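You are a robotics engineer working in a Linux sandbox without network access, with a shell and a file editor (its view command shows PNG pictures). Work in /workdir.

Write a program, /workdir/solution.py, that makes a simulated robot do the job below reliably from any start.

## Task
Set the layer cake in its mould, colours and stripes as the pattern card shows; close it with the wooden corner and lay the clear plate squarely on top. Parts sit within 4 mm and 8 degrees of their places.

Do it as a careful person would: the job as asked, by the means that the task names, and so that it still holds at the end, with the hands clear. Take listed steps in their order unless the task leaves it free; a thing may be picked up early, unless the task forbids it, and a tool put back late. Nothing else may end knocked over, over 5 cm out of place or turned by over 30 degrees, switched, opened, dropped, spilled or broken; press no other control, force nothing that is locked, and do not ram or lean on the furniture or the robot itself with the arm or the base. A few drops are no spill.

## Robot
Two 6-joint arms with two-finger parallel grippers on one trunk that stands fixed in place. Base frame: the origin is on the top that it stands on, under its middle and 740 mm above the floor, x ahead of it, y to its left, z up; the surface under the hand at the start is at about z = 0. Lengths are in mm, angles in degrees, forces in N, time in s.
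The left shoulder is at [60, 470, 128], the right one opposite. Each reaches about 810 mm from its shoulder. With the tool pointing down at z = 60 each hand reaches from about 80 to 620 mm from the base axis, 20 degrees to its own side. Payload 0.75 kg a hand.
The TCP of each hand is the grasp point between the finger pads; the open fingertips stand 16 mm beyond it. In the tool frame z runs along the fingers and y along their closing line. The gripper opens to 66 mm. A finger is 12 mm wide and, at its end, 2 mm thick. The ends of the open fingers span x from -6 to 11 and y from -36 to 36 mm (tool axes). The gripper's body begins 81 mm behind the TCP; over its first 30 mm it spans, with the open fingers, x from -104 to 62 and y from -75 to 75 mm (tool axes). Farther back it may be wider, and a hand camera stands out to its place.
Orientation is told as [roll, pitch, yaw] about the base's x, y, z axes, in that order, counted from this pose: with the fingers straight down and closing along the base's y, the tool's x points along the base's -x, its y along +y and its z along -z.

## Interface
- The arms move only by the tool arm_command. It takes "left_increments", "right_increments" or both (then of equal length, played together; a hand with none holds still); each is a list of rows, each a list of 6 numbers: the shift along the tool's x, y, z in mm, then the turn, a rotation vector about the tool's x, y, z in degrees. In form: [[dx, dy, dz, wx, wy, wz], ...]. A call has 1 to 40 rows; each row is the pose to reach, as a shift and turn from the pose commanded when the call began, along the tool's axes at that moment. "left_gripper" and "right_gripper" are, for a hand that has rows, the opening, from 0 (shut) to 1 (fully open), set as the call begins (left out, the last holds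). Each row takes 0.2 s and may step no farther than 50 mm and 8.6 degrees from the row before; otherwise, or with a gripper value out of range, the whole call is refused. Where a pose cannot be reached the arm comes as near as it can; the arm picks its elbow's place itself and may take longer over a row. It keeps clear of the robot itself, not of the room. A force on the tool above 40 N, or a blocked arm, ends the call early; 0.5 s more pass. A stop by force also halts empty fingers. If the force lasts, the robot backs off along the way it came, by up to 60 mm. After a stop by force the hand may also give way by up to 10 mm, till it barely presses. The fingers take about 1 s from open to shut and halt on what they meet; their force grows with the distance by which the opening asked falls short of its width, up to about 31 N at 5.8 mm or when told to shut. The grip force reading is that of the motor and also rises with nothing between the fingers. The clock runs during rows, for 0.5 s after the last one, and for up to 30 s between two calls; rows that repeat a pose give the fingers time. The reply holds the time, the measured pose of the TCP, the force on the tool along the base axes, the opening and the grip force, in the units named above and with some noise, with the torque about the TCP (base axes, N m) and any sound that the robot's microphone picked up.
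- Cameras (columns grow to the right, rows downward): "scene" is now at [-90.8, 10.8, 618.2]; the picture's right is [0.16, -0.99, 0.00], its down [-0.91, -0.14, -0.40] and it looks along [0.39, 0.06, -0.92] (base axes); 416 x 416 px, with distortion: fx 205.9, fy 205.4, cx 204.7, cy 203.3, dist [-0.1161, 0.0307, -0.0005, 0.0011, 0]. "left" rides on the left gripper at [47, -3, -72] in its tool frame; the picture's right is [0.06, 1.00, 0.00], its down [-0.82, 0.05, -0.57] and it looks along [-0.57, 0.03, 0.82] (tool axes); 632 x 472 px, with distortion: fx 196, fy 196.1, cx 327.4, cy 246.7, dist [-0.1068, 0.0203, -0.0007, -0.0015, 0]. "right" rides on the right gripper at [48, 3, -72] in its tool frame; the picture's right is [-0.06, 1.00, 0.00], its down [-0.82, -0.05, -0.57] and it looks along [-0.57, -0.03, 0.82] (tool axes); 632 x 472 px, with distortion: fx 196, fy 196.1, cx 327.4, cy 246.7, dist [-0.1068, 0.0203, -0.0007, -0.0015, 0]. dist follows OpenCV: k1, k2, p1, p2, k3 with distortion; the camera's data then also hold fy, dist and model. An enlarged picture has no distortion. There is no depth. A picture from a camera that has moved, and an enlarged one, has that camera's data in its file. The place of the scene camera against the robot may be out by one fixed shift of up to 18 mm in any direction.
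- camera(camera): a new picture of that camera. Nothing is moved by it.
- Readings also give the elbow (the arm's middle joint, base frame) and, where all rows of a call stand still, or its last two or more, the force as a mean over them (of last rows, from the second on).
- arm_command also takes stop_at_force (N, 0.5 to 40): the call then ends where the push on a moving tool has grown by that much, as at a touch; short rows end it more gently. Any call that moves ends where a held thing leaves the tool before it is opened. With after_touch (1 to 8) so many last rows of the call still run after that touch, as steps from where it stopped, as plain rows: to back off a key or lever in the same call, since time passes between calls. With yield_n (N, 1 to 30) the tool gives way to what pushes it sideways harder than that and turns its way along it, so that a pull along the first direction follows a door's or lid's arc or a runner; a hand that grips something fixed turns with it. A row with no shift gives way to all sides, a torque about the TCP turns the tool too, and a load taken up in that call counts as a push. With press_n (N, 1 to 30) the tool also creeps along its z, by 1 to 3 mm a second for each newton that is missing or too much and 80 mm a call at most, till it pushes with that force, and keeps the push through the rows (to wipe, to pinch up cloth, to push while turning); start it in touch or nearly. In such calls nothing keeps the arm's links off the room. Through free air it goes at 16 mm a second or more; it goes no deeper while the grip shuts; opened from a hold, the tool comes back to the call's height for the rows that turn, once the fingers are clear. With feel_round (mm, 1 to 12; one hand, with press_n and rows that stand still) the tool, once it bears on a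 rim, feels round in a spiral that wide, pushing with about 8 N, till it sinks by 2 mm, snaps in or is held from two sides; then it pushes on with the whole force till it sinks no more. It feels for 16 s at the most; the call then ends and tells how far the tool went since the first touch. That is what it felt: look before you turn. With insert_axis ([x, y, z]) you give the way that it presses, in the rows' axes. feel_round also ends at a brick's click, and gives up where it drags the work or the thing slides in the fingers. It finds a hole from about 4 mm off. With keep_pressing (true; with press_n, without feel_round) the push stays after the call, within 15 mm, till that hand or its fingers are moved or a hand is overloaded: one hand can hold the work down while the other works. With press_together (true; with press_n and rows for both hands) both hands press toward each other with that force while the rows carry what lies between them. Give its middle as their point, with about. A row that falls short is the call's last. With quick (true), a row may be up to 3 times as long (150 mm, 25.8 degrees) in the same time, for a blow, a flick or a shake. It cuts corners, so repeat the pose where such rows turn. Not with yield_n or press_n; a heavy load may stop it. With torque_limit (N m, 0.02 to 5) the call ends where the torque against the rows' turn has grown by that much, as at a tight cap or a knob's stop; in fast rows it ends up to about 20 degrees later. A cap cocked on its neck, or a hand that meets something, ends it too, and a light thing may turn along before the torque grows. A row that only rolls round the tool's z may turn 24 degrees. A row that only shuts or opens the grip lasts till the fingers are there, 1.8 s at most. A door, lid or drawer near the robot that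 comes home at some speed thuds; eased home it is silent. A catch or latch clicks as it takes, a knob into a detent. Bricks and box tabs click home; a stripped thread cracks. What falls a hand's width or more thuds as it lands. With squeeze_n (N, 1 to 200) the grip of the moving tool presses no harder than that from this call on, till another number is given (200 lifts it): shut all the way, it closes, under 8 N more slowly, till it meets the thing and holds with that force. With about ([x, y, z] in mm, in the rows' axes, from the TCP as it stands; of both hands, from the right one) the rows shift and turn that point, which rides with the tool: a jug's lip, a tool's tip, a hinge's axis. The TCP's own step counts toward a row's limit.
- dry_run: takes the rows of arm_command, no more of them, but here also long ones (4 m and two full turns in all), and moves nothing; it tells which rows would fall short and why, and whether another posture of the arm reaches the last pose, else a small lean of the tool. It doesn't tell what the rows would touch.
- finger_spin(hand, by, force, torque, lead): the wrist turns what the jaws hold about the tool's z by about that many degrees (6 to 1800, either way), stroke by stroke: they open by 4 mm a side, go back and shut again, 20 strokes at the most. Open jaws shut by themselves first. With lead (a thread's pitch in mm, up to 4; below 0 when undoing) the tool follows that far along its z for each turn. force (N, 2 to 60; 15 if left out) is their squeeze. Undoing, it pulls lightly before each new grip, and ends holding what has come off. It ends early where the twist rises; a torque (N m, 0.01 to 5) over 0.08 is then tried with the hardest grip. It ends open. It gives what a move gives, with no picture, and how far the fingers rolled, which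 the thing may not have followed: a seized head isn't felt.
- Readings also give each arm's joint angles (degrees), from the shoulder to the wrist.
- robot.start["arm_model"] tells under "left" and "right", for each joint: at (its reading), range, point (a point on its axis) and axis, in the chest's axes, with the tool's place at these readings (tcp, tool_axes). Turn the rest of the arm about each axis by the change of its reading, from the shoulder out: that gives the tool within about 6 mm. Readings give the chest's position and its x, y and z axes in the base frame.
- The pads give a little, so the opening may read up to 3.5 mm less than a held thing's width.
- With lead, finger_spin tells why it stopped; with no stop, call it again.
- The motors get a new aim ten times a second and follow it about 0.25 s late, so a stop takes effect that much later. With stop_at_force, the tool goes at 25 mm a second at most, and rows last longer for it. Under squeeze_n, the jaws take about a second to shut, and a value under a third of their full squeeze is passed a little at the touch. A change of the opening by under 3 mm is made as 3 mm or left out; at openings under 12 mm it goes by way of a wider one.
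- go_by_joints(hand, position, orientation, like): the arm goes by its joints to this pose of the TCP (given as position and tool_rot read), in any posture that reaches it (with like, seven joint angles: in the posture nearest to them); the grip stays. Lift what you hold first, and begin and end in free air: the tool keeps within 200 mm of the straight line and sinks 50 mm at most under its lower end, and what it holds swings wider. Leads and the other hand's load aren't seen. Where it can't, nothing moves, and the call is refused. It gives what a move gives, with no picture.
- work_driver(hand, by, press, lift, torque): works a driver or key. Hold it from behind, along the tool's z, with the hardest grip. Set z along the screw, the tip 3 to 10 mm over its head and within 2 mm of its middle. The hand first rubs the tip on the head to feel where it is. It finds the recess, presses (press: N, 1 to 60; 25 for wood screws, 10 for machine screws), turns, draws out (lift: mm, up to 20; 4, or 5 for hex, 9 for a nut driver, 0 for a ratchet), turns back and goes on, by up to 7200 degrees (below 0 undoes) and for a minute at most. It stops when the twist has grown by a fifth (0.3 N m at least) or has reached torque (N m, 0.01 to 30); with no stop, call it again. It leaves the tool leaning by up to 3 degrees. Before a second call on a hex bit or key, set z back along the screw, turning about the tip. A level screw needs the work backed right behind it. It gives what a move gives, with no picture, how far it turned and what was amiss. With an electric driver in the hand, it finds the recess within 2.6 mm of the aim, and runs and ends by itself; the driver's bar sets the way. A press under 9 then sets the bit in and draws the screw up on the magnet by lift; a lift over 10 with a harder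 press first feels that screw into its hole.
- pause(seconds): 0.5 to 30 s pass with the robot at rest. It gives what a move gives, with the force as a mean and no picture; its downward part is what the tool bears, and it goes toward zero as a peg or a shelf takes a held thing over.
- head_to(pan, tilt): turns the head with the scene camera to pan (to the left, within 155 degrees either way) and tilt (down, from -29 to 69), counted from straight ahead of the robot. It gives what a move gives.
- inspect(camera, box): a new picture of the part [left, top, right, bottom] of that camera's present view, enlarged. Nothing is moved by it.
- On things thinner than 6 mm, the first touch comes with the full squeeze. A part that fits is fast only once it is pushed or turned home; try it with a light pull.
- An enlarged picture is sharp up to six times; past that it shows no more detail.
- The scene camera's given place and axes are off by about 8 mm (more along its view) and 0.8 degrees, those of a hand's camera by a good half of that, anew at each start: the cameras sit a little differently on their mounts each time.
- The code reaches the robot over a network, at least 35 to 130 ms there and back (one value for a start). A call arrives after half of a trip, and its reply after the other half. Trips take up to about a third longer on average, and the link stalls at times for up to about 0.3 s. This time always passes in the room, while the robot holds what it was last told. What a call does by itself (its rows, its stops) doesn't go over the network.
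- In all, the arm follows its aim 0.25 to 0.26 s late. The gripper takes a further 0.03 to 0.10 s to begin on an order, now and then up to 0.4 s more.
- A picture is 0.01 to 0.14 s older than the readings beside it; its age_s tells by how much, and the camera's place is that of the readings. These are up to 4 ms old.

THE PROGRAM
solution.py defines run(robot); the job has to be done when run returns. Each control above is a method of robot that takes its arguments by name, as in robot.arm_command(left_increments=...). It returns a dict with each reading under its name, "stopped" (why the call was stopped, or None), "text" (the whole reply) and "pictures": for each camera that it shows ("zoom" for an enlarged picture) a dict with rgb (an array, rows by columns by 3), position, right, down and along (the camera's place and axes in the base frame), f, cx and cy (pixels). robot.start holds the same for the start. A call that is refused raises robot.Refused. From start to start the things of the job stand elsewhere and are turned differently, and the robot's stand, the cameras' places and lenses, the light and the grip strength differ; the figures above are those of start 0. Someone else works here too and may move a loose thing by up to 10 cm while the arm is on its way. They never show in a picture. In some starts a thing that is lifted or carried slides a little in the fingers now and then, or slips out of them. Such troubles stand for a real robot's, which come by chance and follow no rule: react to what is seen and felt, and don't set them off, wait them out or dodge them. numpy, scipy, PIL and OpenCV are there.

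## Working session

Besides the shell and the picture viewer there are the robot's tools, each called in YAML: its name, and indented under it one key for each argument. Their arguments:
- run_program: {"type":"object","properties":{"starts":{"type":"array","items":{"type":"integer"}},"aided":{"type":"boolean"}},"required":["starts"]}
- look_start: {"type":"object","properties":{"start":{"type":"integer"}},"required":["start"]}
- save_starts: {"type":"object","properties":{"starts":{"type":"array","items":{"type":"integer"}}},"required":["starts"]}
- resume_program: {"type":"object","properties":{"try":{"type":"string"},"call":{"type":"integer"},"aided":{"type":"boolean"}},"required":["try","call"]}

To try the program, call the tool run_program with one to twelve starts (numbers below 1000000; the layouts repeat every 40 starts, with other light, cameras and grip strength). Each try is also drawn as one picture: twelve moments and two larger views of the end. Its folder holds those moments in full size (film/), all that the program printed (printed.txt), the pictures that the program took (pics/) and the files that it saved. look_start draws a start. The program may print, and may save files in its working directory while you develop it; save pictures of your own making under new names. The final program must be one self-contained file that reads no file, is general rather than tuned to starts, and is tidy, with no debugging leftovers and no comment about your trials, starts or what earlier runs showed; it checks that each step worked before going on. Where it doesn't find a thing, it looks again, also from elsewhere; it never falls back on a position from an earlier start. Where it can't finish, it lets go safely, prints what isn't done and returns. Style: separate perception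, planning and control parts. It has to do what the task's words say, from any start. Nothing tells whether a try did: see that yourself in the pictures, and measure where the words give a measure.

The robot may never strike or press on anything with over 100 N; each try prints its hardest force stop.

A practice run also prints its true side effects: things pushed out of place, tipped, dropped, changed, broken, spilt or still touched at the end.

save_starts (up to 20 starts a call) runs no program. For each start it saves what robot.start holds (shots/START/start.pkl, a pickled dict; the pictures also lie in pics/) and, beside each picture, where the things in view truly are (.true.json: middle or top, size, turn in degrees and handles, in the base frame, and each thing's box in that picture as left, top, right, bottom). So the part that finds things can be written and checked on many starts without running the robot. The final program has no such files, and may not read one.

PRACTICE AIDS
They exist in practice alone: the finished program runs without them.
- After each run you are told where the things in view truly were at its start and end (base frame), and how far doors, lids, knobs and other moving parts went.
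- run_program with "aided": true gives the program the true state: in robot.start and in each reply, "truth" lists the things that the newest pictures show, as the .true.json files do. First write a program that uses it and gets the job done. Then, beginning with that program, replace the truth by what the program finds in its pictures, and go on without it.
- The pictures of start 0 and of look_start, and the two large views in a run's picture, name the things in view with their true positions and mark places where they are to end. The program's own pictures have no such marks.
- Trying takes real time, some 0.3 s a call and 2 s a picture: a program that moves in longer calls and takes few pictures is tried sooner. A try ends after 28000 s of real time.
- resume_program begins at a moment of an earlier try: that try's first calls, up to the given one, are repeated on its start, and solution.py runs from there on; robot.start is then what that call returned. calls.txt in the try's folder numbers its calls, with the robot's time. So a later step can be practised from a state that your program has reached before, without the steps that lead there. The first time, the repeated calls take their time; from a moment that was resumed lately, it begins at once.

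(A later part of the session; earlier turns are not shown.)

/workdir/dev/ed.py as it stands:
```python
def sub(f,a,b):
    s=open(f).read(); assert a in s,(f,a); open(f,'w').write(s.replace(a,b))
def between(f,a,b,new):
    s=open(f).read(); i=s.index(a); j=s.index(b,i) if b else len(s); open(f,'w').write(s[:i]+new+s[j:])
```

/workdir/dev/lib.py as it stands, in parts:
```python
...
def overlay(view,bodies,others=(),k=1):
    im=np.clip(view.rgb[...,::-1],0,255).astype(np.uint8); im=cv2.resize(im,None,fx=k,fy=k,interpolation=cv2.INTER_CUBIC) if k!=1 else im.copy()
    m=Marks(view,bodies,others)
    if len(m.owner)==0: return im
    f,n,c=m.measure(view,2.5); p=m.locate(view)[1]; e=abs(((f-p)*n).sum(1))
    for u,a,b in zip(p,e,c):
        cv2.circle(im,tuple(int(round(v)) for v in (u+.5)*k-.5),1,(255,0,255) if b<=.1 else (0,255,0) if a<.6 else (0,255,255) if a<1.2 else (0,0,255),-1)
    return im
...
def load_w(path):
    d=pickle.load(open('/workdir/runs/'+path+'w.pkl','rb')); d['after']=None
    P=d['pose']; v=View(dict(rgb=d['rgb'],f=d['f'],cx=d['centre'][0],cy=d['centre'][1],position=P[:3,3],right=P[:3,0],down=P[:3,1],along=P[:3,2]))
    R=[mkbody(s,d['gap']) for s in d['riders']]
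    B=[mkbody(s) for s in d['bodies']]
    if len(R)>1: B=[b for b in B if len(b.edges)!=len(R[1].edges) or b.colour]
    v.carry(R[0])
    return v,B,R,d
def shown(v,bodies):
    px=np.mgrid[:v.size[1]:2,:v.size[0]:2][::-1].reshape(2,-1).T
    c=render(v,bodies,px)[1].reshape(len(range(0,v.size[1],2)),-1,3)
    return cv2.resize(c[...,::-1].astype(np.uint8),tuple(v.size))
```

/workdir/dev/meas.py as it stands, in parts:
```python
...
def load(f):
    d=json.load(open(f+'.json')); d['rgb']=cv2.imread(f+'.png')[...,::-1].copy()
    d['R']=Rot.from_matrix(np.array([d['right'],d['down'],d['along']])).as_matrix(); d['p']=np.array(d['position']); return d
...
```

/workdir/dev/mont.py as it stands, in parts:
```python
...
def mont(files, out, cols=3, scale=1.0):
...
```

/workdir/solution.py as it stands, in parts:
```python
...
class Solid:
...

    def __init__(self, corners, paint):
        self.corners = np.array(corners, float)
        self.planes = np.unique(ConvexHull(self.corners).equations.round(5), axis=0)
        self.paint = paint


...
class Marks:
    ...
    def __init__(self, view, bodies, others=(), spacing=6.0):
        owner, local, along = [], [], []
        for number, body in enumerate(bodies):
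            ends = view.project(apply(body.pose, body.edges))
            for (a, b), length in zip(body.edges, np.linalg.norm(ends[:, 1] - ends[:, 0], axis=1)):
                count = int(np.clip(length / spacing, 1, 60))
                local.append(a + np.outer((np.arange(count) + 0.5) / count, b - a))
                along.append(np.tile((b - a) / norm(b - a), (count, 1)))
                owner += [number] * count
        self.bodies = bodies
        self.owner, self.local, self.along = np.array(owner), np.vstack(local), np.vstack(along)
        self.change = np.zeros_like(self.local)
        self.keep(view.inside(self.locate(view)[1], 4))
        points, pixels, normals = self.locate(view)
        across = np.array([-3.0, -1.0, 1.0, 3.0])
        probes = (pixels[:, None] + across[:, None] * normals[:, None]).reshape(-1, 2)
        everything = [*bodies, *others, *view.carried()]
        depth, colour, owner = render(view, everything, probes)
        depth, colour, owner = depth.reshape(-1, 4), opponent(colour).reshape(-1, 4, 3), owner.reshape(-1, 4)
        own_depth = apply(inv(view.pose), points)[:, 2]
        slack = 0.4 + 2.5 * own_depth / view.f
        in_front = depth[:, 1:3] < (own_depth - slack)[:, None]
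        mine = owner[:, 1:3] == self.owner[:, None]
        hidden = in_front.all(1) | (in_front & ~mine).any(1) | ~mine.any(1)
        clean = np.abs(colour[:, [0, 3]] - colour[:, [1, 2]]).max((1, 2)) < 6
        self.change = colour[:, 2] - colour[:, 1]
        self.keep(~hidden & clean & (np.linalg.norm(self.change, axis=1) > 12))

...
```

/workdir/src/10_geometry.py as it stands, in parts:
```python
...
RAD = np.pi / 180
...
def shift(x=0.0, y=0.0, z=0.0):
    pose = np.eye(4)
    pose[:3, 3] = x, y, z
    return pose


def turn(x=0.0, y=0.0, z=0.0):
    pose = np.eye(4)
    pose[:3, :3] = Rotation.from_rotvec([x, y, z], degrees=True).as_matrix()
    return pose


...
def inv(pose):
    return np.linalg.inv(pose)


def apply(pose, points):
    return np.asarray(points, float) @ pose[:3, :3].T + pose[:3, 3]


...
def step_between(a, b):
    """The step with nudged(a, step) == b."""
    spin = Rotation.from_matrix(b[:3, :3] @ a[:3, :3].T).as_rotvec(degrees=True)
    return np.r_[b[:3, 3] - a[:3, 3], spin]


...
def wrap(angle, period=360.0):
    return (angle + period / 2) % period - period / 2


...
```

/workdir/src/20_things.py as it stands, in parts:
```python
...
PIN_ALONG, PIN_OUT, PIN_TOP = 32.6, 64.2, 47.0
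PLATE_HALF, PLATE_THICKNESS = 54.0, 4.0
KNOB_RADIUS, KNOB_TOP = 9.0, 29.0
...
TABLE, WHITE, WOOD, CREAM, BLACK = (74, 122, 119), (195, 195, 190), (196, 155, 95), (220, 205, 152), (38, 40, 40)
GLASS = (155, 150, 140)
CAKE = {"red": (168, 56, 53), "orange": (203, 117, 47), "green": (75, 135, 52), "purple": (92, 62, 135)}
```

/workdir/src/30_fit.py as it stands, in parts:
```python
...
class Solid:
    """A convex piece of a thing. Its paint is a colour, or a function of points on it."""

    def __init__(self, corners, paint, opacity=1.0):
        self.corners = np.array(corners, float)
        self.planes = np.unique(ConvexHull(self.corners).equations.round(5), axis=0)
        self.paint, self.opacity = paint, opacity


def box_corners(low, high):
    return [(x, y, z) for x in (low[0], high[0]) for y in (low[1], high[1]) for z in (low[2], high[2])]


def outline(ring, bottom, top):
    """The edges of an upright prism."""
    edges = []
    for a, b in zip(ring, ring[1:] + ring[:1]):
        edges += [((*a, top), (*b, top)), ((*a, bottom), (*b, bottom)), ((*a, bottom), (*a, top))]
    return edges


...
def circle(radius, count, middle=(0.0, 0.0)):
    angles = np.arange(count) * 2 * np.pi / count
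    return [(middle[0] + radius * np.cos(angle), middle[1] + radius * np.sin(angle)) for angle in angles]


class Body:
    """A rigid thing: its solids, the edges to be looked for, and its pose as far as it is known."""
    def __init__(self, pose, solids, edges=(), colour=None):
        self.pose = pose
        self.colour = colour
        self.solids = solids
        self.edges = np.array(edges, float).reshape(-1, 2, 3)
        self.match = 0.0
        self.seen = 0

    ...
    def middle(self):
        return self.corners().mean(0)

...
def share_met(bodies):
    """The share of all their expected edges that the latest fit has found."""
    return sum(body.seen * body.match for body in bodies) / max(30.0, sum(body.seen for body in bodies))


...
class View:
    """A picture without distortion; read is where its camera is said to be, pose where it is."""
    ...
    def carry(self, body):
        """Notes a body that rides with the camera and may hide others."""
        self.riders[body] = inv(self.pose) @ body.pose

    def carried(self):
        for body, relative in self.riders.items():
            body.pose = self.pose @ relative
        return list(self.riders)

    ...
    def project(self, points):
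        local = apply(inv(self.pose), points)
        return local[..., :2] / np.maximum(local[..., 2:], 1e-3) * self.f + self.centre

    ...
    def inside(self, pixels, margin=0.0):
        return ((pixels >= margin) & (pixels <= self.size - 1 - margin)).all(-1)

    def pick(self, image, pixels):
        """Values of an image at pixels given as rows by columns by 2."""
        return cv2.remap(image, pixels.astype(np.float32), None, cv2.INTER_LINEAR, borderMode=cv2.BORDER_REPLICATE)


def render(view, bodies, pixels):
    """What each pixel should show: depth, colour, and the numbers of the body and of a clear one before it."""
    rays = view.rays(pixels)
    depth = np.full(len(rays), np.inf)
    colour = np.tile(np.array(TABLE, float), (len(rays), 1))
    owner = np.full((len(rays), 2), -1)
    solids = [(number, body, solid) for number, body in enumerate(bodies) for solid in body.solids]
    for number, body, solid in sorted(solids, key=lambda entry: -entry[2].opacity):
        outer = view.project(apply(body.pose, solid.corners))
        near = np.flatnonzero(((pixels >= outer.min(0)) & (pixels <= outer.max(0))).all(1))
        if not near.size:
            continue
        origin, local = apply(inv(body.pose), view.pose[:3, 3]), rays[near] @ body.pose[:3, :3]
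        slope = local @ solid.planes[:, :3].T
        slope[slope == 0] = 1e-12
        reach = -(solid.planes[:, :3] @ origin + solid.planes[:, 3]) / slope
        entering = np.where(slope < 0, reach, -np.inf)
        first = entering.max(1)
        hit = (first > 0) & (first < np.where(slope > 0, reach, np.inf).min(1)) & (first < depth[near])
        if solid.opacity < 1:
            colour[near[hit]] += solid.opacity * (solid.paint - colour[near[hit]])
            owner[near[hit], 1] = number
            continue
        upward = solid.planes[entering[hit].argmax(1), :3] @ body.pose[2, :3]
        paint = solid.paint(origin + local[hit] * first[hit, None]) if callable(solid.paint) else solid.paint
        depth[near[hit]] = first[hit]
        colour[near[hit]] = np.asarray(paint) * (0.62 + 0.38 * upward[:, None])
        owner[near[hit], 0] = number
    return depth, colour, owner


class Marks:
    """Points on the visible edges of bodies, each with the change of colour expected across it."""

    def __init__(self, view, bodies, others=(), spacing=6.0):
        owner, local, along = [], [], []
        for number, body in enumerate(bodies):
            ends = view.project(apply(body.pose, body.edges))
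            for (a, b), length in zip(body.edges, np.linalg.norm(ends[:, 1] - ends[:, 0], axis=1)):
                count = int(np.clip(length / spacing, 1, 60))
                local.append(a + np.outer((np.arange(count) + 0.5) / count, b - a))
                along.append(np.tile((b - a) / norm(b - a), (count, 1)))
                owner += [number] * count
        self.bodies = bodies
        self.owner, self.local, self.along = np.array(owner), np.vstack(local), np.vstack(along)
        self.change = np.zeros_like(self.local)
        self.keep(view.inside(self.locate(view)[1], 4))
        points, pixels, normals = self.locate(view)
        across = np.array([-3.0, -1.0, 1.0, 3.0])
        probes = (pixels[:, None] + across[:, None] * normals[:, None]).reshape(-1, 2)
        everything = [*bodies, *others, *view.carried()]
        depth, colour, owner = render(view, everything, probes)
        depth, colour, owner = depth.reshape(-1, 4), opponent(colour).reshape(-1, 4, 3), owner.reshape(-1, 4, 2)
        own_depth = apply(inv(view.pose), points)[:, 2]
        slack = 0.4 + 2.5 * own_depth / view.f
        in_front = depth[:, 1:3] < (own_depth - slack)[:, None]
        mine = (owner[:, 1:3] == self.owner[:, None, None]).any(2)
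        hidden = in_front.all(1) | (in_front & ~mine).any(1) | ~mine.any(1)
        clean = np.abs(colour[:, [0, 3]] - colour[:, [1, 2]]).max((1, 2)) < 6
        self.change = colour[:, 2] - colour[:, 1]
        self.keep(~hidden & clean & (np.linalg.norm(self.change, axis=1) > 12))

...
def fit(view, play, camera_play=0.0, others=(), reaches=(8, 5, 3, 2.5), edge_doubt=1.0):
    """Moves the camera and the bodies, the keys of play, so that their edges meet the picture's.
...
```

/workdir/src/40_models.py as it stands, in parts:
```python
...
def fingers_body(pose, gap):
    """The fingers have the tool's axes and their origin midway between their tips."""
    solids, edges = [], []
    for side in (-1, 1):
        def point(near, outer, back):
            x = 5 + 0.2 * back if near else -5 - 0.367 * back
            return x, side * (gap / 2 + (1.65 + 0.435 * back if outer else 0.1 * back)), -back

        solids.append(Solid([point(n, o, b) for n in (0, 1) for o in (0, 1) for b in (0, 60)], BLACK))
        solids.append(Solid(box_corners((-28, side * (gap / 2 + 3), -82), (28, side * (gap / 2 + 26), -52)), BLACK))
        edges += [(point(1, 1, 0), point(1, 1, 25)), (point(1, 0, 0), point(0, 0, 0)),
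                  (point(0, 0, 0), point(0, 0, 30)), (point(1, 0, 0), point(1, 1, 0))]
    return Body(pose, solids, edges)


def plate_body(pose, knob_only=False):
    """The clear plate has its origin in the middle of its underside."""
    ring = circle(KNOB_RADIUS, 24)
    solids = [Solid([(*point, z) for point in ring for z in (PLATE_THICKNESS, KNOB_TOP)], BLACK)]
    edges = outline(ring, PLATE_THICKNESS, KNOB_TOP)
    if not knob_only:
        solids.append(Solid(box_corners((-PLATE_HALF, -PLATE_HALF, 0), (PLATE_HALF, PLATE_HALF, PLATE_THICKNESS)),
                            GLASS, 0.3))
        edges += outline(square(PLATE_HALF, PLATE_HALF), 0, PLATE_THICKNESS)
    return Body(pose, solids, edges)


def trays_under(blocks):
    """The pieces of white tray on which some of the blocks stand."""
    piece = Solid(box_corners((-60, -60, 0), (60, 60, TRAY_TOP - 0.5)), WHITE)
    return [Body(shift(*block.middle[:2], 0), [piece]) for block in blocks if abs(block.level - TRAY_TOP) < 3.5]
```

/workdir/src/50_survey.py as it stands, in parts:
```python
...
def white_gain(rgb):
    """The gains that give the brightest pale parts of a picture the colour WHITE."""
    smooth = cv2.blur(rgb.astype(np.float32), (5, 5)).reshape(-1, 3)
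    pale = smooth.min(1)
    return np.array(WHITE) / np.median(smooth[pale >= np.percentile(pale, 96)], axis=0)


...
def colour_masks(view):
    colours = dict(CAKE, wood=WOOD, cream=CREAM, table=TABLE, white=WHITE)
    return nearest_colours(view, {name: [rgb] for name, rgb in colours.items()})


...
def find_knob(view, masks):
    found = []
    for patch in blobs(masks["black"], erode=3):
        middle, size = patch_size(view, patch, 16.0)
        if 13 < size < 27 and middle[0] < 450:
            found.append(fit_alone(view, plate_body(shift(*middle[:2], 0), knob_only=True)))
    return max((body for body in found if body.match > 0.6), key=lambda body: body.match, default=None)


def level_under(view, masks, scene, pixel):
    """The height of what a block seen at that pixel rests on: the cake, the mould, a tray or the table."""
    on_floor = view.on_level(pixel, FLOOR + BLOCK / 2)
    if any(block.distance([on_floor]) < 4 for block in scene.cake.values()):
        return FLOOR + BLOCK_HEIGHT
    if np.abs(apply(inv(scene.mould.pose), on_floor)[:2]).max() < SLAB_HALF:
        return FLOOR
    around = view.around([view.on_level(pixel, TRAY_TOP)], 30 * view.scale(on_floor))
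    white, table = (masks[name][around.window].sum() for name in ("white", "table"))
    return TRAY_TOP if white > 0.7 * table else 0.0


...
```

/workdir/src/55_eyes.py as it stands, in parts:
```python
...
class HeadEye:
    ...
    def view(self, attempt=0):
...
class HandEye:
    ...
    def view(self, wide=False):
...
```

View /workdir/view/a.png

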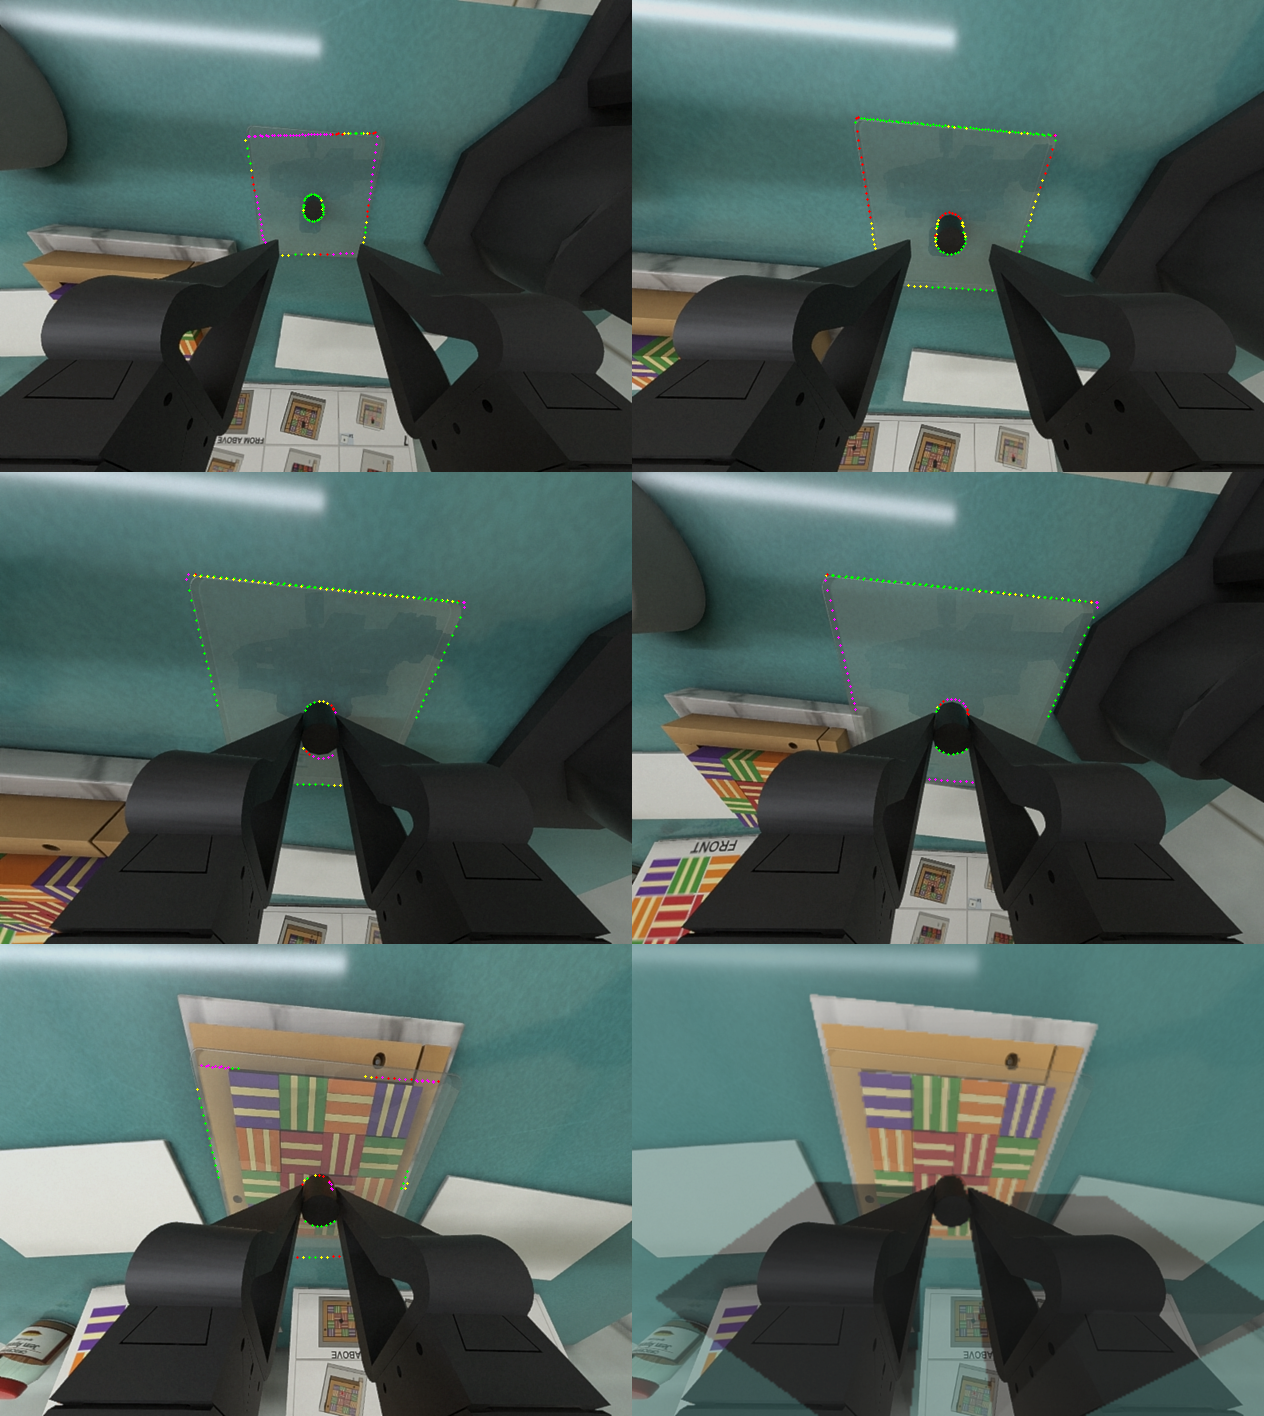

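```bash
cd /workdir && python - <<'EOF'
exec(open('dev/ed.py').read())
sub('src/30_fit.py','''    def __init__(self, corners, paint, opacity=1.0):
''','''    def __init__(self, corners, paint):
''')
sub('src/30_fit.py','''        self.paint, self.opacity = paint, opacity
''','''        self.paint = paint
''')
between('src/30_fit.py','def render(','class Marks','''def render(view, bodies, pixels):
    """What each pixel should show: depth, colour and the number of the body (-1: the table)."""
    rays = view.rays(pixels)
    depth = np.full(len(rays), np.inf)
    colour = np.tile(np.array(TABLE, float), (len(rays), 1))
    owner = np.full(len(rays), -1)
    for number, body in enumerate(bodies):
        origin = apply(inv(body.pose), view.pose[:3, 3])
        for solid in body.solids:
            outer = view.project(apply(body.pose, solid.corners))
            near = np.flatnonzero(((pixels >= outer.min(0)) & (pixels <= outer.max(0))).all(1))
            if not near.size:
                continue
            local = rays[near] @ body.pose[:3, :3]
            slope = local @ solid.planes[:, :3].T
            slope[slope == 0] = 1e-12
            reach = -(solid.planes[:, :3] @ origin + solid.planes[:, 3]) / slope
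            entering = np.where(slope < 0, reach, -np.inf)
            first = entering.max(1)
            hit = (first > 0) & (first < np.where(slope > 0, reach, np.inf).min(1)) & (first < depth[near])
            upward = solid.planes[entering[hit].argmax(1), :3] @ body.pose[2, :3]
            paint = solid.paint(origin + local[hit] * first[hit, None]) if callable(solid.paint) else solid.paint
            depth[near[hit]] = first[hit]
            colour[near[hit]] = np.asarray(paint) * (0.62 + 0.38 * upward[:, None])
            owner[near[hit]] = number
    return depth, colour, owner


''')
sub('src/30_fit.py','owner.reshape(-1, 4, 2)\n','owner.reshape(-1, 4)\n')
sub('src/30_fit.py','mine = (owner[:, 1:3] == self.owner[:, None, None]).any(2)','mine = owner[:, 1:3] == self.owner[:, None]')
between('src/40_models.py','def plate_body','def trays_under','''def plate_body(pose):
    """The clear plate shows little but its knob; the origin is in the middle of its underside."""
    ring = circle(KNOB_RADIUS, 24)
    corners = [(*point, z) for point in ring for z in (PLATE_THICKNESS, KNOB_TOP)]
    return Body(pose, [Solid(corners, BLACK)], outline(ring, PLATE_THICKNESS, KNOB_TOP))


''')
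sub('src/40_models.py','''        solids.append(Solid(box_corners((-28, side * (gap / 2 + 3), -82), (28, side * (gap / 2 + 26), -52)), BLACK))
''','''        knuckle = [(x, side * (gap / 2 + y), z) for x, z in ((-30, -50), (14, -50), (25, -58), (25, -80), (-30, -80))
                   for y in (6, 23)]
        solids.append(Solid(knuckle, BLACK))
''')
sub('src/20_things.py','GLASS = (155, 150, 140)\n','')
sub('src/20_things.py','PLATE_THICKNESS = 54.0','PLATE_THICKNESS = 57.5')
sub('src/50_survey.py','plate_body(shift(*middle[:2], 0), knob_only=True)','plate_body(shift(*middle[:2], 0))')
sub('src/50_survey.py','def level_under','''def plate_turn(view, plate, others):
    """By how much the plate's pose has to turn to lie on the pale square round its knob, and how clear that is."""
    reach = int(1.5 * PLATE_HALF) + 6
    grid = np.mgrid[-reach:reach + 1, -reach:reach + 1].T
    pixels = view.project(apply(plate.pose, np.dstack([grid, np.full(grid.shape[:2], PLATE_THICKNESS)])))
    rgb = view.pick(cv2.GaussianBlur(view.rgb, (0, 0), 0.8), pixels) + 1
    pale = cv2.GaussianBlur(rgb.min(2) / rgb.max(2), (0, 0), 0.8)
    behind = render(view, [*others, *view.carried()], pixels.reshape(-1, 2))[1].reshape(rgb.shape).astype(np.float32)
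    even = cv2.morphologyEx(behind, cv2.MORPH_GRADIENT, np.ones((7, 7))).max(2) < 5
    usable = (even & (behind.min(2) < 0.8 * behind.max(2)) & (rgb.max(2) > 60) & view.inside(pixels, 3)).astype(np.float32)
    yaws = np.arange(-45, 45, 0.5)
    way = np.exp(1j * RAD * (yaws[:, None, None] + np.arange(0, 360, 90)[:, None]))
    along = 1j * np.arange(-48, 49, 2)

    def sample(image, out):
        points = (way * (out + along)).reshape(len(yaws), -1)
        return view.pick(image, np.dstack([points.real, points.imag]) + reach).reshape(len(yaws), 4, -1)

    sides = [(np.clip((sample(pale, out - 1.5) - sample(pale, out + 1.5)) / 0.06, -1, 1) * sample(usable, out)).mean(2)
             for out in PLATE_HALF + np.arange(-3, 3.1, 0.5)]
    scores = np.max(sides, axis=0).mean(1)
    global DBG; DBG = np.argmax(sides, axis=0)[scores.argmax()] / 2 - 3, np.max(sides, axis=0)[scores.argmax()], np.where(np.abs(wrap(yaws - yaws[scores.argmax()], 90)) > 8, scores, 0).max()
    return yaws[scores.argmax()], scores.max() - np.median(scores)


def level_under''')
EOF
cd dev; cat > t10.py <<'EOF'
from lib import *
import lib,time
ims=[]
for n in (162,163,164,165,166,167,168):
    v,B,R,d=load_w(f'019_start10/looks/{n}')
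    pl=R[1] if len(R)>1 else [b for b in B if len(b.edges)==72][0]; oth=[b for b in B if b is not pl]
    if n<165: fit(v,{pl:0.0},(6,6,6,1,1,1),oth)
    if n==168: fit(v,dict.fromkeys(oth,0.0),(2,2,2,1,1,1),[pl])
    t=time.time(); r=plate_turn(v,pl,oth); print(n,np.round(r,2),lib.DBG,round(time.time()-t,2))
    if n==168:
        pl.pose=pl.pose@turn(z=20); print('turned',np.round(plate_turn(v,pl,oth),2),lib.DBG)
ims.append(cv2.addWeighted(shown(v,B+R),.5,v.rgb[...,::-1].astype(np.uint8),.5,0))
for s in (6,7,8,9,10,11):
    p=pickle.load(open(f'/workdir/dev/pano{s}.pkl','rb')); v=View(p,white_gain(p['rgb'])); pl=find_knob(v,colour_masks(v))
    print(s,pl.place,np.round(plate_turn(v,pl,[]),2),lib.DBG)
for run,ns in (('019_start8',(151,152,153,154,155)),('019_start10',(155,156,157,158,159,160))):
    hold=None
    for n in ns:
        v,B,R,d=load_w(f'{run}/looks/{n}'); c=R[1]
        if hold is None: hold=hold0=inv(R[0].pose)@c.pose
        c.pose=R[0].pose@hold; v.carry(c)
        G=[b for b in B if len(b.edges)!=72]; fit(v,dict.fromkeys(G,0.0),(2,2,2,1,1,1)); m=share_met(G); v.carried(); del v.riders[c]
        fit(v,{c:(1.5,1.5,1.5,2,2,2)},others=B,reaches=(6,4,2.5,2.5)); hold=inv(R[0].pose)@c.pose
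        print(run,n,'mould',round(m,2),'corner',round(c.match,2),round(c.seen),step_between(hold0,hold))
        if n==ns[-2]: ims.append(overlay(v,[c]+G))
mont(ims,'/workdir/view/a.png',2,1)
EOF
python t10.py
```

```text
162 [0.   0.77] (array([-2. , -1. , -1. , -0.5]), array([0.84, 0.88, 1.  , 0.94], dtype=float32), np.float32(0.38291895)) 0.09
163 [0.   0.64] (array([-0.5, -1. , -0.5,  0.5]), array([0.8 , 0.65, 1.  , 0.69], dtype=float32), np.float32(0.35195398)) 0.08
164 [-1.    0.59] (array([ 0.5,  1. , -1. , -0.5]), array([0.77, 0.57, 1.  , 0.61], dtype=float32), np.float32(0.40628344)) 0.08
165 [-2.    0.51] (array([ 0.5, -1. , -0.5, -0.5]), array([0.34, 0.61, 1.  , 0.65], dtype=float32), np.float32(0.36384934)) 0.09
166 [-2.   0.5] (array([ 0. , -1. , -0.5, -0.5]), array([0.33, 0.61, 1.  , 0.65], dtype=float32), np.float32(0.37314957)) 0.09
167 [-2.    0.46] (array([ 3., -1., -1.,  0.]), array([0.  , 0.61, 1.  , 0.47], dtype=float32), np.float32(0.24712366)) 0.09
168 [0.   0.38] (array([-2. ,  0.5, -0.5,  1.5]), array([0.3 , 0.63, 0.8 , 0.23], dtype=float32), np.float32(0.29347536)) 0.1
turned [-19.5    0.34] (array([-2.,  1.,  0.,  2.]), array([0.3 , 0.63, 0.76, 0.05], dtype=float32), np.float32(0.27449113))
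6 [ 35.06 267.35   0.  ] [-16.     0.82] (array([-1.5, -0.5, -1.5, -2. ]), array([1., 1., 1., 1.], dtype=float32), np.float32(0.45746195))
7 [ 73.76 243.07   0.  ] [-4.    0.85] (array([-3. , -3. , -2.5, -3. ]), array([1., 1., 1., 1.], dtype=float32), np.float32(0.4103173))
8 [ 64.4  262.71   0.  ] [25.5   0.82] (array([-1. , -1.5, -1.5, -2. ]), array([1., 1., 1., 1.], dtype=float32), np.float32(0.44642782))
9 [108.52 173.02   0.  ] [-12.     0.83] (array([-1.5, -1.5, -1. , -1. ]), array([1., 1., 1., 1.], dtype=float32), np.float32(0.4735746))
10 [ 71.15 239.38   0.  ] [-1.    0.86] (array([-1.5, -2. , -1. , -1.5]), array([1., 1., 1., 1.], dtype=float32), np.float32(0.44201368))
11 [ 88.36 284.73   0.  ] [16.5   0.86] (array([-2. , -1. , -0.5, -1. ]), array([1., 1., 1., 1.], dtype=float32), np.float32(0.4727338))
019_start8 151 mould 0.97 corner 0.81 210 [ 0.47  0.53  1.96 -0.47  0.5   0.14]
019_start8 152 mould 0.97 corner 0.86 192 [ 0.45  0.5   2.   -0.45  0.51  0.14]
019_start8 153 mould 0.97 corner 0.84 172 [ 0.73  1.21  1.26 -2.19  1.19  0.1 ]
019_start8 154 mould 0.91 corner 0.86 194 [ 0.95  1.97  0.57 -4.05  1.82  0.14]
019_start8 155 mould 0.84 corner 0.87 151 [  0.22   5.    -0.24 -11.79  -0.99   0.4 ]
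019_start10 155 mould 0.98 corner 0.97 216 [-0.37 -0.13 -0.43 -0.43  0.09  0.27]
019_start10 156 mould 0.97 corner 0.99 199 [-0.37 -0.14 -0.41 -0.44  0.06  0.26]
019_start10 157 mould 0.97 corner 0.94 221 [-0.33 -0.17 -0.52 -0.41  0.2   0.23]
019_start10 158 mould 0.95 corner 0.95 215 [-0.35 -0.18 -0.53 -0.33  0.17  0.21]
019_start10 159 mould 0.98 corner 0.92 214 [-0.34 -0.17 -0.53 -0.29  0.17  0.21]
019_start10 160 mould 0.98 corner 0.95 211 [-0.32 -0.19 -0.59 -0.3   0.22  0.2 ]
```

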